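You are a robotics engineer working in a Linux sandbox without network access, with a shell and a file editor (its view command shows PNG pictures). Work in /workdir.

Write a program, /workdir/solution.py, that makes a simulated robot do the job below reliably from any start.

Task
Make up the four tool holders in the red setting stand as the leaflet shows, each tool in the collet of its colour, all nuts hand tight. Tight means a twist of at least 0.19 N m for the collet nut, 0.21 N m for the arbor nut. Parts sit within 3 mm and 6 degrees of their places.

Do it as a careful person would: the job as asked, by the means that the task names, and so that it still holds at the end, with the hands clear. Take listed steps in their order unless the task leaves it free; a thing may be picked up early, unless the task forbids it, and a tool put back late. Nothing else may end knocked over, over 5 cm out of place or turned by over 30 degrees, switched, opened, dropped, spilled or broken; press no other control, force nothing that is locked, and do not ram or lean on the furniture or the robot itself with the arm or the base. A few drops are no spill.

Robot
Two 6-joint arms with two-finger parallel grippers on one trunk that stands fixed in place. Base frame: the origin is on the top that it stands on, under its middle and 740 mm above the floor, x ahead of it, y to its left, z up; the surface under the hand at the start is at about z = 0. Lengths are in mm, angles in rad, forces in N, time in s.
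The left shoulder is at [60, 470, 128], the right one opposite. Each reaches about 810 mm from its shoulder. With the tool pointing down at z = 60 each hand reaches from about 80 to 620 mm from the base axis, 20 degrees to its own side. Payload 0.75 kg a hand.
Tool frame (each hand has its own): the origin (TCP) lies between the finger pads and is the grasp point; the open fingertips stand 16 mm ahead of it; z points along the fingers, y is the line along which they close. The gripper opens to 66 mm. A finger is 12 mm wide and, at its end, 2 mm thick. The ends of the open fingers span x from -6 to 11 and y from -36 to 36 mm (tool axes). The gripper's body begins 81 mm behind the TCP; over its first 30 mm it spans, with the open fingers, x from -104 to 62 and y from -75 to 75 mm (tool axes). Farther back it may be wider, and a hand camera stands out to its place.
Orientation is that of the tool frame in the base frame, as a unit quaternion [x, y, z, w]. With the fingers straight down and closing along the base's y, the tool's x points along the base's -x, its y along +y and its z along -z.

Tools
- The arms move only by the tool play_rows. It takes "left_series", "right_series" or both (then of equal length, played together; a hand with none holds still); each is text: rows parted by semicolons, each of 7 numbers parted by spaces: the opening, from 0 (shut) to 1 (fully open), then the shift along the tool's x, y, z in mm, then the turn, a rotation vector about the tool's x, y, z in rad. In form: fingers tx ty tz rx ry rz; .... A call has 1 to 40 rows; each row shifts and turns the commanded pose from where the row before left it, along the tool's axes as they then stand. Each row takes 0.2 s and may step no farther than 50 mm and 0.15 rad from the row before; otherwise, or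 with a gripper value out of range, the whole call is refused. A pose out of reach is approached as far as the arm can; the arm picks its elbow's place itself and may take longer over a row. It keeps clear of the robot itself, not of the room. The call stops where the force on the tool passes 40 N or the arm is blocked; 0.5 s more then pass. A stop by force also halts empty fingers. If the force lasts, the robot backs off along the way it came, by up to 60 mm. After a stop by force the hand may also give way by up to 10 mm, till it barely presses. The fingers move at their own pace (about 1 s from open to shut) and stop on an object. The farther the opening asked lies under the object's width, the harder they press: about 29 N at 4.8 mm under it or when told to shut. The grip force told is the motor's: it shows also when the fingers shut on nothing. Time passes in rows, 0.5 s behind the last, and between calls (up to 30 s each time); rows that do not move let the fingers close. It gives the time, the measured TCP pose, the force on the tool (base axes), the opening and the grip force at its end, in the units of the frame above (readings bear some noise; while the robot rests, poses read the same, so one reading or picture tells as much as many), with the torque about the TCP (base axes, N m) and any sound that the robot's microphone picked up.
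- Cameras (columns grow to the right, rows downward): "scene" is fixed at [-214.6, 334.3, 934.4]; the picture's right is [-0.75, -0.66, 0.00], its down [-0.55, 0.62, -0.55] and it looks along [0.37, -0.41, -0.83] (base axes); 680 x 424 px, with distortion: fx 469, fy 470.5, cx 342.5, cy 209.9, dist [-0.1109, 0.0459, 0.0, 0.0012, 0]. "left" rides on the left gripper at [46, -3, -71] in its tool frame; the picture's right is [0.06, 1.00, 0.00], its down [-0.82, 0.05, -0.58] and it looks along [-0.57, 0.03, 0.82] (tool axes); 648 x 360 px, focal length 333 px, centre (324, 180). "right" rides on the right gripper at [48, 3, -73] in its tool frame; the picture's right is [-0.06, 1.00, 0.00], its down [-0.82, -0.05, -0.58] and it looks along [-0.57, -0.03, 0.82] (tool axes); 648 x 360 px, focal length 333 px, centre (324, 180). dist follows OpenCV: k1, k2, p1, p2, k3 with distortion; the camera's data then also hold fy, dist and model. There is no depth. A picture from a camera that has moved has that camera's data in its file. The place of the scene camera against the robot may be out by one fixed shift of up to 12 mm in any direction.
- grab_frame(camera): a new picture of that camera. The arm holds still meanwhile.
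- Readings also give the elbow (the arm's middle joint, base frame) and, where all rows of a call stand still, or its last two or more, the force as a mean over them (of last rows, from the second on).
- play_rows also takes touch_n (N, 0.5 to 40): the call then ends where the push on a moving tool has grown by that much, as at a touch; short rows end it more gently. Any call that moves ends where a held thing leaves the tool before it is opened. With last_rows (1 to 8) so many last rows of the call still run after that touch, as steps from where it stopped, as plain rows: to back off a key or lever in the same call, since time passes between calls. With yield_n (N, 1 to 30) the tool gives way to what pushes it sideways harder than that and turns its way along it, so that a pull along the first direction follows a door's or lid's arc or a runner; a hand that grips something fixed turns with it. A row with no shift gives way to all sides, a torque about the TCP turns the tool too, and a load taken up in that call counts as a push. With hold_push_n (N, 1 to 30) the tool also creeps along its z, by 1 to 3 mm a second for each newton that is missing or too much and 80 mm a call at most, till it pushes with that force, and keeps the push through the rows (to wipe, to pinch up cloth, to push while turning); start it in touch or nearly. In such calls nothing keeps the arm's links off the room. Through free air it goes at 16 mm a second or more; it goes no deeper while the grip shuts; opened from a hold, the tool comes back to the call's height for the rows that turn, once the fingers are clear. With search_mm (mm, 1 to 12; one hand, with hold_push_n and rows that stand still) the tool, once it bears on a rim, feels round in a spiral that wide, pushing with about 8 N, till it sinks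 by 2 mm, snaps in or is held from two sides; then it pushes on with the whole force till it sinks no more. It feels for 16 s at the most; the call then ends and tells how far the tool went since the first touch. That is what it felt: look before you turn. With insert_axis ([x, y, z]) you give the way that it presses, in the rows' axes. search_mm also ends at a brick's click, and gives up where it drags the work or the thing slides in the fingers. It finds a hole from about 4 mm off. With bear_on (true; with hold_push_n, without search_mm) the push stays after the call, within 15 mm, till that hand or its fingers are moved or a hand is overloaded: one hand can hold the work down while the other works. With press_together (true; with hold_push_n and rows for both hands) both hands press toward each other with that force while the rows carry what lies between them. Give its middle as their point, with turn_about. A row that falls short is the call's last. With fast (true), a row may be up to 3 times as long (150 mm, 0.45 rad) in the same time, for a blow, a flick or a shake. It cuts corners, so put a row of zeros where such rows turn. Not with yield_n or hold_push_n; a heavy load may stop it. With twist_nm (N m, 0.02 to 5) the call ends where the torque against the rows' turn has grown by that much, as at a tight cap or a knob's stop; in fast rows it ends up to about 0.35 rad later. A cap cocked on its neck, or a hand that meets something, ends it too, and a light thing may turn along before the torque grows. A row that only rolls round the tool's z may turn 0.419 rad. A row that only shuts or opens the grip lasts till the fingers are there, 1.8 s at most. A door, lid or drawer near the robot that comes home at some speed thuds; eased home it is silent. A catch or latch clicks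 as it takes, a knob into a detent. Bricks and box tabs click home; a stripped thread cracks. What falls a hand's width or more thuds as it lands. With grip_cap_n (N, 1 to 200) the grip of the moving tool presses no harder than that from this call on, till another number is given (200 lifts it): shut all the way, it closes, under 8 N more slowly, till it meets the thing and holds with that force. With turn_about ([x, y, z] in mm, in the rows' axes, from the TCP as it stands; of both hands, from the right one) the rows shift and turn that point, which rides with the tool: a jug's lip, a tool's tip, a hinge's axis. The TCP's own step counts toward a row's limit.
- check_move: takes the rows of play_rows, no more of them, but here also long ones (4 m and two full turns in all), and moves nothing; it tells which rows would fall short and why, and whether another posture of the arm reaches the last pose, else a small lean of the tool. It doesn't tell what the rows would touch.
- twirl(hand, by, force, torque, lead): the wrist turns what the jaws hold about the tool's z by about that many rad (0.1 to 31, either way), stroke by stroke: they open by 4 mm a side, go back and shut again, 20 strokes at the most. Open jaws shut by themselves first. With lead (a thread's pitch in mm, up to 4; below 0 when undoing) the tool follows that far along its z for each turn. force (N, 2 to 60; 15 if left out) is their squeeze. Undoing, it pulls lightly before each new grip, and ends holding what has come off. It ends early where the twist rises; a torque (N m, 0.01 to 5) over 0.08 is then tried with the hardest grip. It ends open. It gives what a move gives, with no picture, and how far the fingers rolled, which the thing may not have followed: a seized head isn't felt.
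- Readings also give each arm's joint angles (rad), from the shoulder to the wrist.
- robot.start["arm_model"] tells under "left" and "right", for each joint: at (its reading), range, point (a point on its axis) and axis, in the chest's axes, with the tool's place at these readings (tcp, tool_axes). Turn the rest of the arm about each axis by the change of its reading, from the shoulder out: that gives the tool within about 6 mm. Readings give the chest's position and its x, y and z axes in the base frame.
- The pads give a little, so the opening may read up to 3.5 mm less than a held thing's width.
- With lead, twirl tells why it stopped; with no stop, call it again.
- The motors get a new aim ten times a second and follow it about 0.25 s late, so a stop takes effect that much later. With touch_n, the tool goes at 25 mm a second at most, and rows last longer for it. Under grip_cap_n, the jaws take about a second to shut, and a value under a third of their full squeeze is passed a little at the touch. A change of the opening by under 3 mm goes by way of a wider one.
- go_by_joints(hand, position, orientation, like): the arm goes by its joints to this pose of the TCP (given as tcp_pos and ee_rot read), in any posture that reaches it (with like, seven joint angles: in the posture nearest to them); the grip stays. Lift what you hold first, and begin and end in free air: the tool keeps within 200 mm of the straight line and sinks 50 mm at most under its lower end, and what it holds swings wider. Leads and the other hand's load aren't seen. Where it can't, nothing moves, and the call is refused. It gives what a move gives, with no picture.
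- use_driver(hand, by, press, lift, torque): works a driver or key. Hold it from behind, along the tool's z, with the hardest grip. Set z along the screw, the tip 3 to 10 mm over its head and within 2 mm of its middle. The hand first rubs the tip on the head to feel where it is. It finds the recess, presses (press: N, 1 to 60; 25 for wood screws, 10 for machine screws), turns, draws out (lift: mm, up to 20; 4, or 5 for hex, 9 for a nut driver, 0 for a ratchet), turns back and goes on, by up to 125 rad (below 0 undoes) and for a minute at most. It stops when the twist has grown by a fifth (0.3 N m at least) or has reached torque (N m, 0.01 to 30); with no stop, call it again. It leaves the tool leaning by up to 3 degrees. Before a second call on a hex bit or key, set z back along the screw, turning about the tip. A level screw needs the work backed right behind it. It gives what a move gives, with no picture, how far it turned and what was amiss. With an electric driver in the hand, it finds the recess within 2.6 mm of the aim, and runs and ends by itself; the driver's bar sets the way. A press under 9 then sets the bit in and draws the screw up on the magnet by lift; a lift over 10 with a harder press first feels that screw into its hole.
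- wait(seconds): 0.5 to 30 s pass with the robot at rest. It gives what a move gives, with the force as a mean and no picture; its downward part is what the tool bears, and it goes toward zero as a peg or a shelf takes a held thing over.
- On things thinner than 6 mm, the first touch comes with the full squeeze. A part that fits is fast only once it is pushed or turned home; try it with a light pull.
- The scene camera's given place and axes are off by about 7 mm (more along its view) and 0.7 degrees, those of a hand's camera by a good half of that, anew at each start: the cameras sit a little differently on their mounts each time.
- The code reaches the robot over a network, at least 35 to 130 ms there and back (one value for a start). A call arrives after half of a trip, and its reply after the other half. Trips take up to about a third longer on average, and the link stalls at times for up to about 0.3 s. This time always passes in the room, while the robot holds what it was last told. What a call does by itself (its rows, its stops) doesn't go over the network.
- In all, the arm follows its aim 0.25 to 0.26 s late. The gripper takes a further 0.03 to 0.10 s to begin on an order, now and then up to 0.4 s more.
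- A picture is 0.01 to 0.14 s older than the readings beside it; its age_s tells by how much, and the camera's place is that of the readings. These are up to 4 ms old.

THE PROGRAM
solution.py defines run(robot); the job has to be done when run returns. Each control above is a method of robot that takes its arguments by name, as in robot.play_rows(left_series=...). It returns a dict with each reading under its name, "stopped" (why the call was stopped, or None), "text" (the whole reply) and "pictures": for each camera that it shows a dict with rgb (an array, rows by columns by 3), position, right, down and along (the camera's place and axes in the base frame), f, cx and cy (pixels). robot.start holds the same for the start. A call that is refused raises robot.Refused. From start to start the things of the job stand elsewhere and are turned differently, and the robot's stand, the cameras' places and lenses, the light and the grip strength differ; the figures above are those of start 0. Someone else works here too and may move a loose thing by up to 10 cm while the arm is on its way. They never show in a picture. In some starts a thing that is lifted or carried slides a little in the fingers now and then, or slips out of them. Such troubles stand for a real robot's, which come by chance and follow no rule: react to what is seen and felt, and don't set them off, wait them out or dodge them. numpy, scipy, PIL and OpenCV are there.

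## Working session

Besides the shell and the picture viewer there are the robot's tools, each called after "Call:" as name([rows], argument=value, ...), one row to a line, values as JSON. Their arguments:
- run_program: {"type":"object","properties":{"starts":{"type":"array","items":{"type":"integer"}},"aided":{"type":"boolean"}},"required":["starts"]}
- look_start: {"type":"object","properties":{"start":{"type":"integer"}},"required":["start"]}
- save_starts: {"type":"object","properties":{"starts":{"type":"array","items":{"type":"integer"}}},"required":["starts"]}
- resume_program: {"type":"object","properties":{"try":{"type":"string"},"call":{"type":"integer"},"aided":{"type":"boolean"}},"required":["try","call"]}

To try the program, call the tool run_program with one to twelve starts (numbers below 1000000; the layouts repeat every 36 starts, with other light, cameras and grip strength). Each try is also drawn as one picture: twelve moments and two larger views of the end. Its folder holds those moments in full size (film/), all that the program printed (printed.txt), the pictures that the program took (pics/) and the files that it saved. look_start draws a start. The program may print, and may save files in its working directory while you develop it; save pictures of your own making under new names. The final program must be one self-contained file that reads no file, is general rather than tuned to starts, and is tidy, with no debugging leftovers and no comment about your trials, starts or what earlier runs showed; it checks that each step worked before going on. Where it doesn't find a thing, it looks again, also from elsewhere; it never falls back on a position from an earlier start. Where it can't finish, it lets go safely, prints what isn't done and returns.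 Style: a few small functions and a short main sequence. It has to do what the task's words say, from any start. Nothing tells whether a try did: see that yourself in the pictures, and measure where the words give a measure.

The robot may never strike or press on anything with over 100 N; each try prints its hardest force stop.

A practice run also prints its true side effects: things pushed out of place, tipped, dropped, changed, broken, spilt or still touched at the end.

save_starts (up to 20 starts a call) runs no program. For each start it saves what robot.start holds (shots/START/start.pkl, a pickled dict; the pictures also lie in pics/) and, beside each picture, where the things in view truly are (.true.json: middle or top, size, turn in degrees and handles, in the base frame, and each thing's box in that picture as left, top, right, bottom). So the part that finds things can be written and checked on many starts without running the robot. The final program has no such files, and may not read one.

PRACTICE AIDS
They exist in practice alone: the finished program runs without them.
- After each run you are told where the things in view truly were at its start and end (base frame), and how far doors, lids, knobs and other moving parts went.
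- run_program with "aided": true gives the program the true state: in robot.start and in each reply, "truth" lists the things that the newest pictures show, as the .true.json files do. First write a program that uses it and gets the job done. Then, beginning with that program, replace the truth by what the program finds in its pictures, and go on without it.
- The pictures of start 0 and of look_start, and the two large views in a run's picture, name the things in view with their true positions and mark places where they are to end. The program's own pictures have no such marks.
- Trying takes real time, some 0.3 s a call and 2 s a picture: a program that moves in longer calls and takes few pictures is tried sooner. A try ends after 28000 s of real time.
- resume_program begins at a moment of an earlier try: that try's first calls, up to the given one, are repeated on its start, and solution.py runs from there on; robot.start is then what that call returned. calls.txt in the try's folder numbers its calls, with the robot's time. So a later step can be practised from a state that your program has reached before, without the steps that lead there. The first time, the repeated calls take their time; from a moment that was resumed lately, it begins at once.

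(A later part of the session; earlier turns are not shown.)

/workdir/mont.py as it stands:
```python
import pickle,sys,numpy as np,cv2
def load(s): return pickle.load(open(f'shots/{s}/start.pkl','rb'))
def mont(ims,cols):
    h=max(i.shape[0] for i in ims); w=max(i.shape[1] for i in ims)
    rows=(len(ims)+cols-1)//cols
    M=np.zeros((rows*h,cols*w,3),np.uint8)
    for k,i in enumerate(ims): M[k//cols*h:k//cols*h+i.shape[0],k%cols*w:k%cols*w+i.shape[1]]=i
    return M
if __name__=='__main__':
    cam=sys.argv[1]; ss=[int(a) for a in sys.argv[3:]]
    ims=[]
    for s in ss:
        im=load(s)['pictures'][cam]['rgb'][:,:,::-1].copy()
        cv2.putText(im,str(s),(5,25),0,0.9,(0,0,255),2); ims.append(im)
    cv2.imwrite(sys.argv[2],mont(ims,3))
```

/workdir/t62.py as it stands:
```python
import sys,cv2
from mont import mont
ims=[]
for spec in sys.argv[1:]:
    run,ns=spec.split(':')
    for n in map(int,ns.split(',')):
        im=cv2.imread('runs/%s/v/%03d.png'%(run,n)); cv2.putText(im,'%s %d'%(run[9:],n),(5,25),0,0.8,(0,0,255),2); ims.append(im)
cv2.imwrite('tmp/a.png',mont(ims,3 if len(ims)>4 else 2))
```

```bash
cd /workdir && python t62.py 034_start87:89,90,85,86 && grep -h "reamer" runs/034_start87/held.txt | head -24 | cut -c1-150
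```

```text
[ 575.5 c606] play_rows reamer [ 462.4 -419.5  113.1] 0.5 true ([454.0, -423.0, 96.0], 1) gap 8.6 F [-0.3, 0.8, -3.4]
[ 578.5 c610] play_rows reamer [ 310.9 -131.8  211.1] 0.8 true ([307.0, -133.0, 196.0], 3) gap 8.7 F [-0.2, -6.8, -2.8]
[ 579.4 c613] play_rows reamer [ 309.9 -128.6  208.6] 0.8 true ([307.0, -130.0, 193.0], 6) gap 9.1 F [5.4, -3.5, 3.2]
[ 580.2 c615] play_rows reamer [ 306.5 -126.   208. ] 0.8 true ([304.0, -129.0, 193.0], 9) gap 9.7 F [5.9, -4.6, 4.2]
[ 581.0 c617] play_rows reamer [ 305.1 -126.2  205.9] 0.5 true ([304.0, -129.0, 191.0], 10) gap 10.0 F [8.8, -4.2, 5.8]
[ 581.8 c619] play_rows reamer [ 304.4 -125.6  205.9] 0.3 true ([303.0, -129.0, 191.0], 10) gap 10.5 F [6.8, -8.4, 0.0]
[ 582.6 c621] play_rows reamer [ 302.7 -126.1  206. ] 0.5 true ([302.0, -129.0, 191.0], 10) gap 10.6 F [7.4, -9.5, -0.5]
[ 583.5 c623] play_rows reamer [ 302.3 -125.9  206. ] 0.4 true ([302.0, -129.0, 191.0], 11) gap 10.7 F [7.7, -10.3, -0.7]
[ 584.3 c625] play_rows reamer [ 301.3 -123.7  206.8] 0.1 true ([301.0, -128.0, 191.0], 13) gap 11.1 F [8.5, -8.8, -0.5]
[ 586.1 c627] play_rows reamer [ 297.4 -119.7  204.9] 2.4 true ([300.0, -126.0, 190.0], 17) gap 13.1 F [9.3, -4.0, 16.4]
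[ 586.9 c629] play_rows reamer [ 297.1 -118.3  205.7] 0.6 true ([299.0, -125.0, 190.0], 18) gap 13.6 F [5.1, -9.7, -2.4]
[ 587.7 c631] play_rows reamer [ 297.4 -119.   206.8] 0.4 true ([299.0, -125.0, 192.0], 17) gap 12.7 F [7.9, -6.1, -1.9]
[ 588.6 c633] play_rows reamer [ 300.  -119.9  209.7] 0.5 true ([300.0, -126.0, 193.0], 15) gap 12.2 F [7.6, -4.8, -0.8]
[ 589.4 c635] play_rows reamer [ 301.2 -120.4  207.6] 0.4 true ([301.0, -127.0, 192.0], 15) gap 11.7 F [6.6, -4.4, 5.6]
[ 590.2 c637] play_rows reamer [ 301.9 -122.1  206.1] 0.3 true ([301.0, -128.0, 190.0], 14) gap 11.6 F [7.3, -3.1, 5.6]
[ 592.0 c639] play_rows reamer [ 305.5 -120.7  204.4] 2.1 true ([304.0, -128.0, 189.0], 15) gap 11.6 F [7.3, -3.0, 19.5]
[ 592.8 c641] play_rows reamer [ 301.7 -125.4  207.4] 0.2 true ([300.0, -130.0, 192.0], 12) gap 10.8 F [5.5, -8.4, -0.7]
[ 593.6 c643] play_rows reamer [ 301.3 -125.9  207.4] 0.1 true ([300.0, -130.0, 191.0], 12) gap 10.9 F [8.0, -3.6, 3.8]
[ 594.5 c645] play_rows reamer [ 301.1 -126.1  206.5] 0.1 true ([299.0, -131.0, 190.0], 12) gap 11.0 F [8.2, -3.5, 8.4]
[ 595.3 c647] play_rows reamer [ 300.7 -126.1  206.5] 0.4 true ([299.0, -131.0, 190.0], 13) gap 11.0 F [4.9, -8.6, -0.1]
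[ 596.1 c649] play_rows reamer [ 300.7 -125.9  206.2] 0.2 true ([299.0, -131.0, 191.0], 13) gap 11.0 F [11.2, -1.8, 3.1]
[ 596.9 c651] play_rows reamer [ 300.8 -125.8  206.2] 0.1 true ([299.0, -131.0, 191.0], 13) gap 11.0 F [7.5, -8.2, -3.0]
[ 597.7 c653] play_rows reamer [ 300.4 -125.6  207.1] 0.0 true ([299.0, -130.0, 191.0], 13) gap 11.0 F [7.0, -7.2, -2.7]
[ 598.5 c655] play_rows reamer [ 301.1 -124.6  207.7] 0.3 true ([299.0, -130.0, 192.0], 13) gap 11.1 F [6.2, -9.8, -0.4]
```

View /workdir/tmp/a.png

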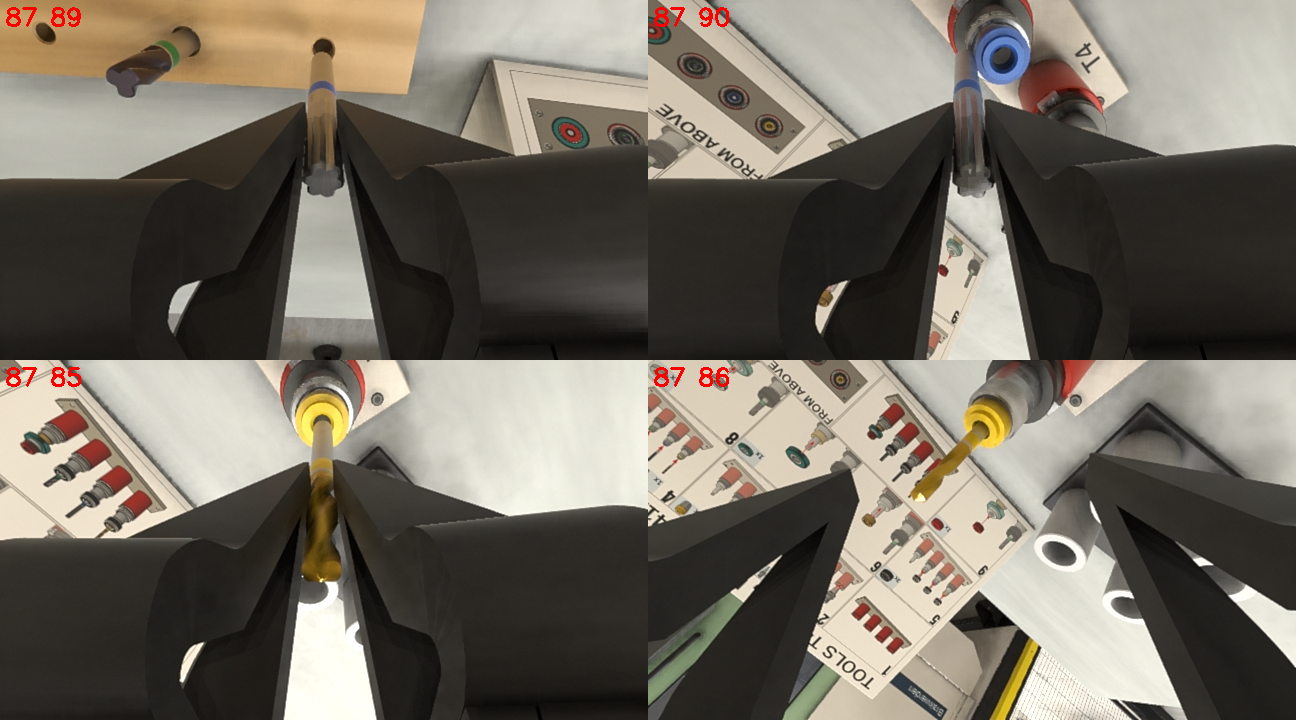

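```bash
cd /workdir && wc -l src/*.py && cat src/j_work.py
```

```text
   108 src/a_geometry.py
   242 src/b_solids.py
   224 src/c_vision.py
   231 src/d_arm.py
   226 src/e_room.py
   297 src/f_cell.py
    95 src/g_find.py
   287 src/h_parts.py
   274 src/i_plan.py
   563 src/j_work.py
  2547 total
# ---------------------------------------------------------------- looking closely

def measured(cell, views, thing):
    """A thing as near views show it, and the match. On a pot it may stand higher or lower than was thought."""
    stacked = any(thing in cell.column(pot.centre) for pot in cell.pots)
    doubt = doubt_of(0.03, [1.5, 1.5, 4]) if stacked else resting_doubt(thing)
    starts = [thing.at(shift(lift * UP) @ thing.pose) for lift in ((0, -4, 4, 8) if stacked else (0,))]
    seen, match = max((fitted(views, start, cell.around([thing]), doubt, NEAR_WINDOWS) for start in starts), key=lambda entry: entry[1])
    in_socket = seen.name in CUTTERS and seen.axis[Z] > 0.95
    seen.pose = shift(max(0, cell.support(seen.centre) - 0.5 - seen.underside()) * (not in_socket) * UP) @ seen.pose
    dbg("look", thing.name, "pic", [view.n for view in views], "match %.2f" % match, seen.centre - thing.centre, "at", place(seen.pose), seen.axis)
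    return seen, match


def end_for_end(thing):
    """A thing turned about its mark, so that it points the other way."""
    return thing.at(thing.pose @ shift(2 * KINDS[thing.name].mark_height * UP) @ spin(X, np.pi))


def cutter_merit(view, cutter):
    """How clearly a view shows a lying cutter's shank, band and flutes in this order, wherever along its axis."""
    side, solid, turns = unit(np.cross(cutter.axis, view.eye - cutter.mark)), cutter.solid, span(-0.9, 0.9, 0.2)[:, None]
    heights, facing = span(-15, solid.top + 15, 0.5), np.sin(turns) * side + np.cos(turns) * np.cross(side, cutter.axis)
    strip = sample(view.rgb, view.project(place(cutter.pose) + heights[:, None, None] * cutter.axis + solid.radius * facing)).astype(float)
    steps = np.interp(span(-12, 12, 0.5)[:, None] + [0, *BAND, solid.top], heights[2:-2], length(strip[4:] - strip[:-4]).mean(1))
    fluted = likeness(view.hsv(strip), solid.material[-3]).mean(1) * (np.abs(heights - 47) < 40) * np.sign(heights - 47)
    return np.log(steps + 5).sum(1).max() + 20 * fluted.mean()


def inspect(cell, arms, thing):
    """Looks at a thing from close by and notes how it stands. One that is gone is sought anew."""
    views = []
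    while len(views) < 3:
        views.append(look_at(cell, arms, thing, 0.6 if thing.axis[Z] > 0.95 else 0.9, views))
        seen, match = measured(cell, views[-1:], thing)
        if match > FOUND:
            if thing.name in CUTTERS and abs(seen.axis[Z]) < 0.7:
                dbg("merit %.2f reversed %.2f" % (cutter_merit(views[-1], seen), cutter_merit(views[-1], end_for_end(seen))))
                seen = max(seen, end_for_end(seen), key=lambda option: cutter_merit(views[-1], option))
            thing.pose = seen.pose
            trn(thing)
            return views[-1]
    trn(thing)
    cell.forget(thing, thing.centre)
    seek_missing(cell, earlier=views)
    raise Trouble("the %s was not where it had been" % thing.name)


def tell_holders_apart(cell):
    """Looks at the holders from close by: which are real, which way round they lie and which is the arbor."""
    readings = []
    for thing in cell.loose(HOLDERS):
        try:
            view = look_at(cell, cell.arms, thing, 0.9)
        except Trouble:
            continue
        cell.things.remove(thing)
        fits = {name: max((measured(cell, [view], Thing(name, KINDS[name].solid, pose)) for pose in (thing.pose, end_for_end(thing).pose)),
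                          key=lambda entry: entry[1]) for name in HOLDERS}
        best, match = max(fits.values(), key=lambda entry: entry[1])
        if match > FOUND and not overlap(best, cell.things):
            cell.things.append(best)
            readings.append((fits["arbor"][1] - fits["chuck"][1], best, fits))
    for rank, (lead, best, fits) in enumerate(sorted(readings, key=lambda entry: -entry[0])):
        cell.things.remove(best)
        name = "arbor" if rank == 0 and (lead > 0 or len(readings) == 4) else "chuck"
        cell.things.append(fits[name][0])
        dbg("holder", name, "lead %.2f" % lead, fits[name][0].centre)


def fit_load(view, arm, starts, doubt):
    """The motion of the held part, in the tool's frame, that fits a view best, and the share of its edges found."""
    fits = []
    for twist in starts:
        start = view.tool @ from_twist(twist)
        pose, _, share = fit_edges([view], [arm.held.at(start @ arm.in_hand)], [], start, doubt, NEAR_WINDOWS)
        fits.append((inverse(view.tool) @ pose, share - 0.03 * length(twist * [2, 1, 2, 0.1, 0.1, 0.1])))
    return max(fits, key=lambda entry: entry[1])


def look_at_load(arm):
    """Measures how the part sits in the hand, where it may have swung or slid. Returns the view."""
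    if not arm.holds():
        raise Trouble("the %s has slipped out" % arm.held.name)
    view, name, none = arm.look(), arm.held.name, [0]
    swings = span(-0.3, 0.3, 0.1) if name in HOLDERS else (0, -0.15, 0.15) if name in COLLETS else none
    doubt = doubt_of([0.01, 0.08 if len(swings) > 1 else 0.005, 0.01], [2, 0.5, 2])
    motion, share = fit_load(view, arm, grid(none, swings, none, none, none, none), doubt)
    if share < 0.42 and name not in CUTTERS:
        swings, slides = span(-1.2, 1.2, 0.12) if name in HOLDERS else span(-0.45, 0.45, 0.15), (-6, 0, 6)
        wider = fit_load(view, arm, grid(none, swings, none, slides, none, slides), doubt_of([0.05, 0.08, 0.05], [3, 0.5, 3]))
        dbg("wider %.2f -> %.2f" % (share, wider[1]))
        motion, share = wider if wider[1] > share + (0.05 if name in HOLDERS else 0.2) else (motion, share)
    dbg("load", name, "pic", view.n, "share %.2f gap %.1f" % (share, arm.gap), to_twist(motion) * [57, 57, 57, 1, 1, 1])
    if share > 0.25:
        arm.in_hand = motion @ arm.in_hand
    elif name in HOLDERS:
        raise Trouble("the %s does not show in the hand" % name)
    dbg("believed", arm.load.centre, "tilt %.1f" % np.degrees(np.arccos(arm.load.axis[Z])))
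    trn(arm.load)
    return view


def sighted(view, where, load):
    """The pose of a place as this view has it; that takes out what is left of the arm's errors."""
    pose, _, share = fit_edges([view], where.column, [load], where.pose, doubt_of(0.002, [2, 2, 1]), (10, 6, 3, 2))
    dbg("target share %.2f" % share, place(pose) - place(where.pose))
    return pose if share > 0.2 else where.pose


# ---------------------------------------------------------------- taking and giving

def close_to(arm):
    return lambda joints: 2 * length(joints - arm.joints)


def centred(held):
    """The pose of a part in the hand once the flat pads have closed on its sides or on its ends."""
    endwise = abs(held.axis[Y]) > 0.7
    axis = unit(held.axis * ([0, 1, 0] if endwise else [1, 0, 1]))
    return pointing(held.centre * [1, 0, 1], axis) @ shift(-held.solid.middle * UP)


def approach(cell, thing, plan, earlier=()):
    """Brings the open fingers around a part, with a last look from above it. Returns the tool's pose there."""
    arm, planned = plan.arm, thing.at(thing.pose)
    view = cell.look_from(arm, arm.solve(plan.hover), plan.opening)
    if thing.name not in CUTTERS and view.shows(view.project(thing.mark)) and measured(cell, [view], thing)[1] < ABSENT:
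        earlier, view = (), inspect(cell, [arm], thing)
        if length(thing.centre - planned.centre) > 6:
            raise Trouble("the %s has moved" % thing.name)
        arm.opening = plan.opening
        cell.move(arm, arm.solve(plan.hover))
    thing.pose = measured(cell, [*earlier, view], thing)[0].pose
    tool = thing.pose @ inverse(planned.pose) @ plan.tool
    arm.set_opening(plan.opening)
    settle(arm, shift(min(30, thing.top() - thing.underside() + 5) * UP) @ tool, 2.0)
    if settle(arm, tool, 1.5, step=8) > 4:
        raise Trouble("the fingers do not get around the %s" % thing.name)
    return tool


def close_on(arm, thing, grip):
    arm.grip = grip
    arm.set_opening(0)
    dbg("gripped", thing.name, arm.side, "h %.0f tilt %.0f gap %.1f" % (grip.height, np.degrees(grip.tilt), arm.gap))
    if not arm.holds():
        raise Trouble("the fingers missed the %s" % thing.name)


def pick(cell, thing, plan, view):
    arm = plan.arm
    tool = approach(cell, thing, plan, [view] if view.arm is arm else [])
    try:
        close_on(arm, thing, plan.grip)
    except Trouble:
        cell.forget(thing, thing.centre)
        raise
    cell.vain_tries.clear()
    arm.take(thing, centred(thing.at(inverse(arm.tool) @ thing.pose)))
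    for hole in cell.column(thing.foot):
        if hole in cell.sockets and thing.name in CUTTERS:
            hole.solid, hole.pose[:2, 3] = socket(thing.solid.radius), arm.load.foot[:2]
    thing.pose = None
    glide(arm, tool @ inverse(plan.tool) @ plan.hover, 10)
    look_at_load(arm)


def shove(cell, thing):
    """Pushes a part that cannot be taken where it lies. It is then sought anew."""
    plan, push = plan_shove(cell, thing)
    dbg("SHOVE", thing.name, plan.arm.side, "cost %.1f" % plan.cost, place(push), "tool", place(plan.tool), plan.tool[:3, Z])
    plan.arm.set_opening(plan.opening)
    cell.move(plan.arm, plan.arm.solve(plan.hover))
    cell.forget(thing, place(push) + thing.centre)
    if settle(plan.arm, plan.tool, 2.0, step=8) < 8:
        glide(plan.arm, push @ plan.tool, 5, free=False)
        glide(plan.arm, shift(-10 * unit(place(push))) @ push @ plan.tool, 5)
    lift_to(plan.arm, plan.hover[Z, 3], 10)
    trn(thing)
    look_closely(cell, thing.at(shift(0.6 * place(push)) @ thing.pose))


def giving_stance(arm, where, prefer):
    plan = stance(arm, arm.grip, where, arm.in_hand, prefer)
    if plan is None:
        raise Trouble("the %s cannot be given as it is held" % arm.held.name)
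    return plan


def carry(cell, arm, where):
    """Takes the held part over a place and sights on that. Returns the stance for giving it there."""
    wound_back = arm.held.name in NUTS and where.column
    plan = giving_stance(arm, where, lambda joints: 3 * np.abs(joints[:, 5] + 2.3) if wound_back else 0.1 * np.abs(joints[:, 5]))
    for _ in range(4):
        cell.move(arm, arm.solve(plan.hover), 0.6 if arm.held.name in HOLDERS else 0.9)
        before = arm.in_hand
        view = look_at_load(arm)
        plan = giving_stance(arm, where, close_to(arm))
        if before[:3, Z] @ arm.in_hand[:3, Z] > 0.998:
            break
    if where.column:
        plan.move_by(sighted(view, where, arm.load) @ inverse(where.pose))
    return plan


def slide_in(arm, plan, where):
    """Lowers the held part step by step. Where it is held up, it feels for its hole. Tells whether it got down."""
    def miss():
        return place(arm.load.pose) - place(plan.tool @ arm.in_hand)

    down = 8 if arm.held.name in COLLETS + CUTTERS else 4.5
    for _ in range(10):
        level = miss()[Z] - 10 if miss()[Z] > 13 else 0
        glide(arm, plan.raised(level), 5, free=False)
        dbg("slid to %.0f" % level, miss())
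        if miss()[Z] > max(level + 4.5, down) and where.column:
            arm.play([arm.row()] * 3, hold_push_n=6, search_mm=4, insert_axis=(-arm.in_hand[:3, Z]).tolist())
            dbg("felt in", miss())
            level = level if miss()[Z] > down else 0
        if miss()[Z] > max(level + 4.5, down) or miss()[Z] < -8 or length(miss()[:2]) > (7 if level else 13):
            return False
        if level == 0:
            return True
    return False


def lower_holder(arm, plan, where, foot):
    """Lowers a holder's taper into a pot. A holder that meets the rim swings in the fingers, so that is checked on the way."""
    before = arm.in_hand
    if settle(arm, plan.raised(where.mouth - 15), 2.0, foot, 6) > 6:
        return False
    look_at_load(arm)
    plan.move_by(plan.tool @ before @ inverse(plan.tool @ arm.in_hand))
    return before[:3, Z] @ arm.in_hand[:3, Z] > np.cos(0.1) and settle(arm, plan.tool, 1.5, step=8) < 5


def peck(arm, plan, where, foot):
    """Tries a cutter on its hole at spots around the aim. It is lifted in between, since rubbing would swing it in the fingers."""
    ahead = unit(np.cross(plan.tool[:3, Y], UP))
    for out, aside in ((0, 0), (1.7, 0), (-1.7, 0), (0, 1.5), (0, -1.5), (3.2, 0), (-3.2, 0)):
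        aim = shift(out * ahead + aside * plan.tool[:3, Y])
        settle(arm, aim @ plan.raised(where.mouth + 5), 0.9, foot)
        glide(arm, aim @ plan.raised(where.mouth - 12), 3, free=False)
        dbg("peck", out, aside, place(arm.load.pose) - place(plan.tool @ arm.in_hand))
        if place(arm.load.pose)[Z] < place(where.pose)[Z] + where.mouth - 6.5:
            plan.move_by(aim)
            return True
    return False


def lower(arm, plan, where):
    """Takes the held part from above its place down into it. Tells whether it got there."""
    name, foot = arm.held.name, arm.held.at(arm.in_hand).foot
    if name in CUTTERS and where.column:
        return peck(arm, plan, where, foot) and slide_in(arm, plan, where)
    if settle(arm, plan.raised(where.mouth + 4), 2.0 if name in HOLDERS else 0.9, foot) > 4:
        return False
    if name in HOLDERS and where.column:
        return lower_holder(arm, plan, where, foot)
    if name == "collet nut" and where.column:
        settle(arm, plan.raised(10), 0.9, foot, 10)
    return slide_in(arm, plan, where)


def let_go(arm, plan, where):
    thing = arm.held
    arm.release(plan.opening + 2 * max(0, length((place(arm.tool) - place(plan.tool))[:2]) - 3))
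    arm.take(None, None)
    dbg("let go", place(arm.tool) - place(plan.tool))
    drop = LET_GO[thing.name] - SEATED[thing.name] - KEY_HEIGHT * (thing.name in HOLDERS)
    thing.pose = shift(-drop * bool(where.column) * UP) @ where.pose


def lift_to(arm, height, step=15.0, free=True):
    """Moves the tool straight up toward a height, as far as the arm reaches."""
    poses = shift(np.linspace(0, height - arm.tool[Z, 3], 20)[:, None] * UP) @ arm.tool
    glide(arm, poses[max(np.flatnonzero(~np.isnan(arm.solve(poses)[:, 0])), default=0)], step, free)


def deliver(cell, arm, where):
    """Puts the held part in a place. A nut is screwed on there."""
    for _ in range(3):
        plan = carry(cell, arm, where)
        if lower(arm, plan, where):
            break
        dbg("not in", place(inverse(where.pose) @ arm.load.pose))
        trn(arm.load)
        lift_to(arm, plan.hover[Z, 3], 8, False)
    else:
        raise Trouble("the %s does not go in" % arm.held.name)
    dbg("put at", place(inverse(where.pose) @ arm.load.pose))
    trn(arm.load)
    if arm.held.name in NUTS and where.column:
        nut = arm.held
        nut.pose = plan.tool @ arm.in_hand
        arm.take(None, None)
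        screw_on(arm, nut)
        lift_to(arm, plan.hover[Z, 3])
    else:
        let_go(arm, plan, where)
        glide(arm, plan.raised(25))
        glide(arm, plan.hover)


# ---------------------------------------------------------------- turning

NUT_PITCH, WRIST_END = 1.5, 2.8
# Twist read at the wrist (N m), with about 0.1 of its own friction: the aim, and the least that counts as tight.
TWIST_AIM, TWIST_LEAST = 0.45, 0.33


def centre_on(arm, nut):
    heading = spin(Z, np.arctan2(arm.tool[Y, X], arm.tool[X, X]))
    if settle(arm, shift(place(nut.pose) + GRIPS[nut.name][0].height * UP) @ heading @ spin(X, np.pi)) > 4:
        raise Trouble("the fingers do not get around the %s" % nut.name)


def regrip(arm, nut, way):
    """Winds the open hand back and closes it on a nut, with the wrist's axis on the nut's."""
    if length((place(arm.tool) - place(nut.pose))[:2]) > 4:
        centre_on(arm, nut)
    arm.roll(-way * WRIST_END - arm.reading[5])
    centre_on(arm, nut)
    close_on(arm, nut, GRIPS[nut.name][0])


def stroke(arm, nut, way, twist):
    """Turns a nut on (way 1) or off (way -1) as far as the wrist goes, and lets go. Tells whether the twist stopped it."""
    if arm.opening > 0:
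        regrip(arm, nut, way)
    glide(arm, shift(-(1 + 2.5 * way) * UP) @ arm.tool, free=False)
    before = arm.reading[5]
    stopped = arm.roll(way * WRIST_END - before, 0.2, twist_nm=twist)
    nut.wound = max(nut.wound + (arm.reading[5] - before) / (2 * np.pi), 0)
    dbg("stroke, wound %.2f" % nut.wound, stopped, place(arm.tool) - place(nut.pose), "gap", arm.gap)
    nut.pose[Z, 3] = max(LET_GO[nut.name] - NUT_PITCH * nut.wound, SEATED[nut.name])
    arm.release(arm.grip.width + 14)
    dbg("  released", place(arm.tool) - place(nut.pose))
    trn(nut)
    return stopped


def tighten(arm, nut):
    """Turns a nut on in small steps, which never run back, and lets go. Tells whether it bore enough twist."""
    regrip(arm, nut, 1)
    twists = [0.0]
    while len(twists) < 16 and twists[-1] < TWIST_AIM:
        arm.roll(0.04, 0.025)
        twists.append(-arm.torque @ arm.told[:3, Z])
    dbg("tighten", np.array(twists), "gap", arm.gap)
    arm.release(arm.grip.width + 14)
    trn(nut)
    return max(twists) > TWIST_LEAST


def screw_on(arm, nut):
    for _ in range(14):
        if stroke(arm, nut, 1, 0.25) and tighten(arm, nut):
            nut.turned = True
            return
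    raise Trouble("the %s does not get tight" % nut.name)


def screw_off(arm, nut):
    """Turns a nut back till it lies loose on the end of its thread."""
    for _ in range(int(nut.wound * np.pi / WRIST_END) + 2):
        stroke(arm, nut, -1, 2.0)
    nut.wound = 0.0


def turn_onto_keys(arm, holder):
    """Turns a holder in its pot, bearing down lightly, till the pot's keys drop into its slots."""
    close_on(arm, holder, GRIPS[holder.name][0])
    roll = arm.row(np.array([0, 0, -0.14 * np.sign(arm.joints[5]), 0, 0, 0]))
    arm.play([arm.row()] * 3 + [roll] * 25, twist_nm=0.25, hold_push_n=4)
    arm.release(OPEN)
    dbg("keyed, released", place(arm.tool) - place(holder.pose))
    holder.pose, holder.turned = shift((SEATED[holder.name] - place(holder.pose)[Z]) * UP) @ holder.pose, True


def turn(cell, thing, action):
    """Brings the handier arm's fingers around an upright part, with the wrist wound up, and lets it turn the part."""
    where = Place(cell, thing, thing.pose, 45)
    plans = [stance(arm, GRIPS[thing.name][0], where, prefer=lambda joints: 20 * (np.abs(joints[:, 5]) < 0.9)) for arm in cell.arms]
    if not any(plans):
        raise Trouble("no arm can turn the %s" % thing.name)
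    plan = min(filter(None, plans), key=lambda plan: plan.cost + effort(plan.arm, plan.arm.solve(plan.hover)))
    approach(cell, thing, plan)
    action(plan.arm, thing)
    lift_to(plan.arm, plan.hover[Z, 3])


# ---------------------------------------------------------------- the job

def rise(arm, height):
    try:
        glide(arm, arm.tool_at(raised(arm, arm.joints, height)), 10, free=False)
    except Trouble:
        arm.play([arm.row(np.r_[0, 0, 0, 10 * arm.tool[Z, :3]])] * 3)
        arm.forget_command()


def set_down(cell, arm):
    """Puts the held part wherever it can wait."""
    places = [Place(cell, arm.held, pose, 45) for pose in resting_poses(cell, arm.held)]
    places = [where for where in places if fit_for_pot(arm.held, arm.grip) or not where.column]
    options = [(plan.cost, where) for where in places if (plan := stance(arm, arm.grip, where, arm.in_hand))]
    if not options:
        raise Trouble("there is no place for the %s" % arm.held.name)
    deliver(cell, arm, min(options, key=lambda option: option[0])[1])


def lay_down(cell, arm):
    """Lowers the held part onto a free spot of the table, however it hangs in the fingers."""
    spots = np.array(table_spots(cell, arm.held, 6)).reshape(-1, 1, 1, 3)
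    tools = (shift(spots + 150 * UP) @ spin(Z, circle(12))[:, None] @ spin(Y, np.pi + np.array([0.5, 0, -0.6, -1.1]))).reshape(-1, 4, 4)
    joints = arm.solve(tools, 0.1)
    cost = 5 * np.abs((tools @ arm.in_hand)[:, Z, Z]) * (arm.held.name in HOLDERS + CUTTERS) + effort(arm, joints) / 3
    cost += 0 * arm.solve(shift(-130 * UP) @ tools)[:, 0] + 10 * (arm_clearance(arm, cell.heights(), np.nan_to_num(joints), OPEN) < 25)
    if np.isfinite(cost).any():
        cell.move(arm, joints[np.nanargmin(cost)], 0.6)
    descend(arm)


def recover(cell, arm):
    """Frees a hand after a mishap and lifts it clear."""
    arm.play([arm.row()] * 2)
    for way_down in (set_down, lay_down):
        if arm.held is not None and arm.holds():
            try:
                rise(arm, 50)
                if arm.holds():
                    way_down(cell, arm)
            except Trouble as trouble:
                dbg("TROUBLE in recover", trouble)
                print("Putting down:", trouble)
    if arm.held is not None:
        cell.forget(arm.held, arm.load.centre)
    arm.release(max(arm.opening, arm.gap + 12))
    arm.take(None, None)
    rise(arm, 50)


def best_move(cell, name, pot):
    """The loose part of a kind that gets to a pot most easily, with the plan for its next move."""
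    plans = [(plan_move(cell, thing, pot), thing) for thing in cell.loose([name])]
    return min(plans, key=lambda entry: entry[0][0], default=((np.inf, None, None), None))


def move_on(cell, name, pot):
    """Moves a part into its pot, or to a place from which it can get there."""
    seek_missing(cell, name)
    (_, take, _), thing = best_move(cell, name, pot)
    if thing is None:
        raise Lost("The %s is not to be found." % name)
    view = inspect(cell, cell.arms if take is None else [take.arm], thing)
    cost, take, where = plan_move(cell, thing, pot)
    cell.vain_tries.append(thing.centre)
    if take is None or cell.tries_at(thing) % (4 if take.cost < 20 else 3) == 0 and not cell.column(thing.foot, [thing]):
        return shove(cell, thing)
    dbg("PLAN", name, "cost %.1f take %.1f" % (cost, take.cost), "from", thing.centre, "to", place(where.pose), where.pose[:3, Z])
    if thing.wound:
        return turn(cell, thing, screw_off)
    thing.turned = False
    pick(cell, thing, take, view)
    deliver(cell, take.arm, where)


def seated(cell, thing, pot):
    """Turns a part home where that is needed, and checks by a look that it sits in its place."""
    if thing.name in HOLDERS + NUTS and not thing.turned:
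        turn(cell, thing, turn_onto_keys if thing.name in HOLDERS else screw_on)
    inspect(cell, cell.arms, thing)
    seat = pot.pose @ shift(SEATED[thing.name] * UP)
    dbg("SEAT", thing.name, place(thing.pose) - place(seat), "tilt %.1f" % np.degrees(np.arccos(thing.axis[Z])))
    jammed = thing.name in NUTS and NUT_PITCH * thing.wound < LET_GO[thing.name] - SEATED[thing.name] - 3.5
    if length(place(thing.pose) - place(seat)) < 4 and thing.axis[Z] > np.cos(0.1) and not jammed:
        thing.pose, thing.fitted = seat, True
    return thing.fitted


def free_hands(cell):
    for arm in cell.arms:
        if not cell.parked(arm) or arm.held is not None:
            recover(cell, arm)


def persist(cell, tries, step, *arguments):
    """Repeats a step till it reports success. After a mishap the hands are freed first."""
    for _ in range(tries):
        try:
            if step(cell, *arguments):
                return True
        except Trouble as trouble:
            dbg("TROUBLE", trouble)
            print("Starting over:", trouble)
            free_hands(cell)
    return False


def prepare(cell):
    """Calibrates the arms and finds the fixtures and the parts."""
    cell.things = []
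    views = [view for arm in cell.arms for view in calibrate(cell, arm)]
    survey(cell, views)
    checkpoint(cell, "survey")
    tell_holders_apart(cell)
    seek_missing(cell, earlier=views)
    return True


def advance(cell, name, pot):
    """Takes a part of a kind one move nearer to its place on a pot. Tells whether one sits there now."""
    if any(seated(cell, thing, pot) for thing in cell.column(pot.centre) if thing.name == name):
        return True
    move_on(cell, name, pot)
    return False


def hardship(cell, name, number):
    """How awkward it is to take the next part for a pot; below some level all are alike."""
    take = best_move(cell, name, cell.pots[number])[0][1]
    return np.inf if take is None else max(take.cost, 8)


def assemble(cell, to_do):
    """Fits the parts in the leaflet's order, as far as it can. Of the holders, those that lie free go first."""
    while to_do:
        holders = [job for job in to_do if job[0] in HOLDERS]
        name, number = min(holders, key=lambda job: hardship(cell, *job)) if len(holders) > 1 else to_do[0]
        if not persist(cell, 40, advance, name, cell.pots[number]):
            return
        to_do.remove((name, number))
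        dbg("DONE", name, number)


def withdraw(cell):
    for arm in cell.arms:
        cell.park(arm)
    return True


# Each part with the number of its pot, T4 being the first.
LEAFLET = [("arbor", 3), ("chuck", 2), ("chuck", 1), ("chuck", 0),
           ("yellow collet", 0), ("blue collet", 1), ("green collet", 2),
           ("drill", 0), ("reamer", 1), ("end mill", 2),
           ("collet nut", 0), ("collet nut", 1), ("collet nut", 2),
           ("spacer", 3), ("brush", 3), ("washer", 3), ("arbor nut", 3)]


def run(robot):
    cell, to_do = Cell(robot), list(LEAFLET)
    try:
        if persist(cell, 3, prepare):
            assemble(cell, to_do)
    except Lost as lost:
        print(lost)
    persist(cell, 3, withdraw)
    if to_do:
        print("Not done:", ", ".join(f"{name} at T{number + 4}" for name, number in to_do))
    else:
        print("All four holders are made up.")
```

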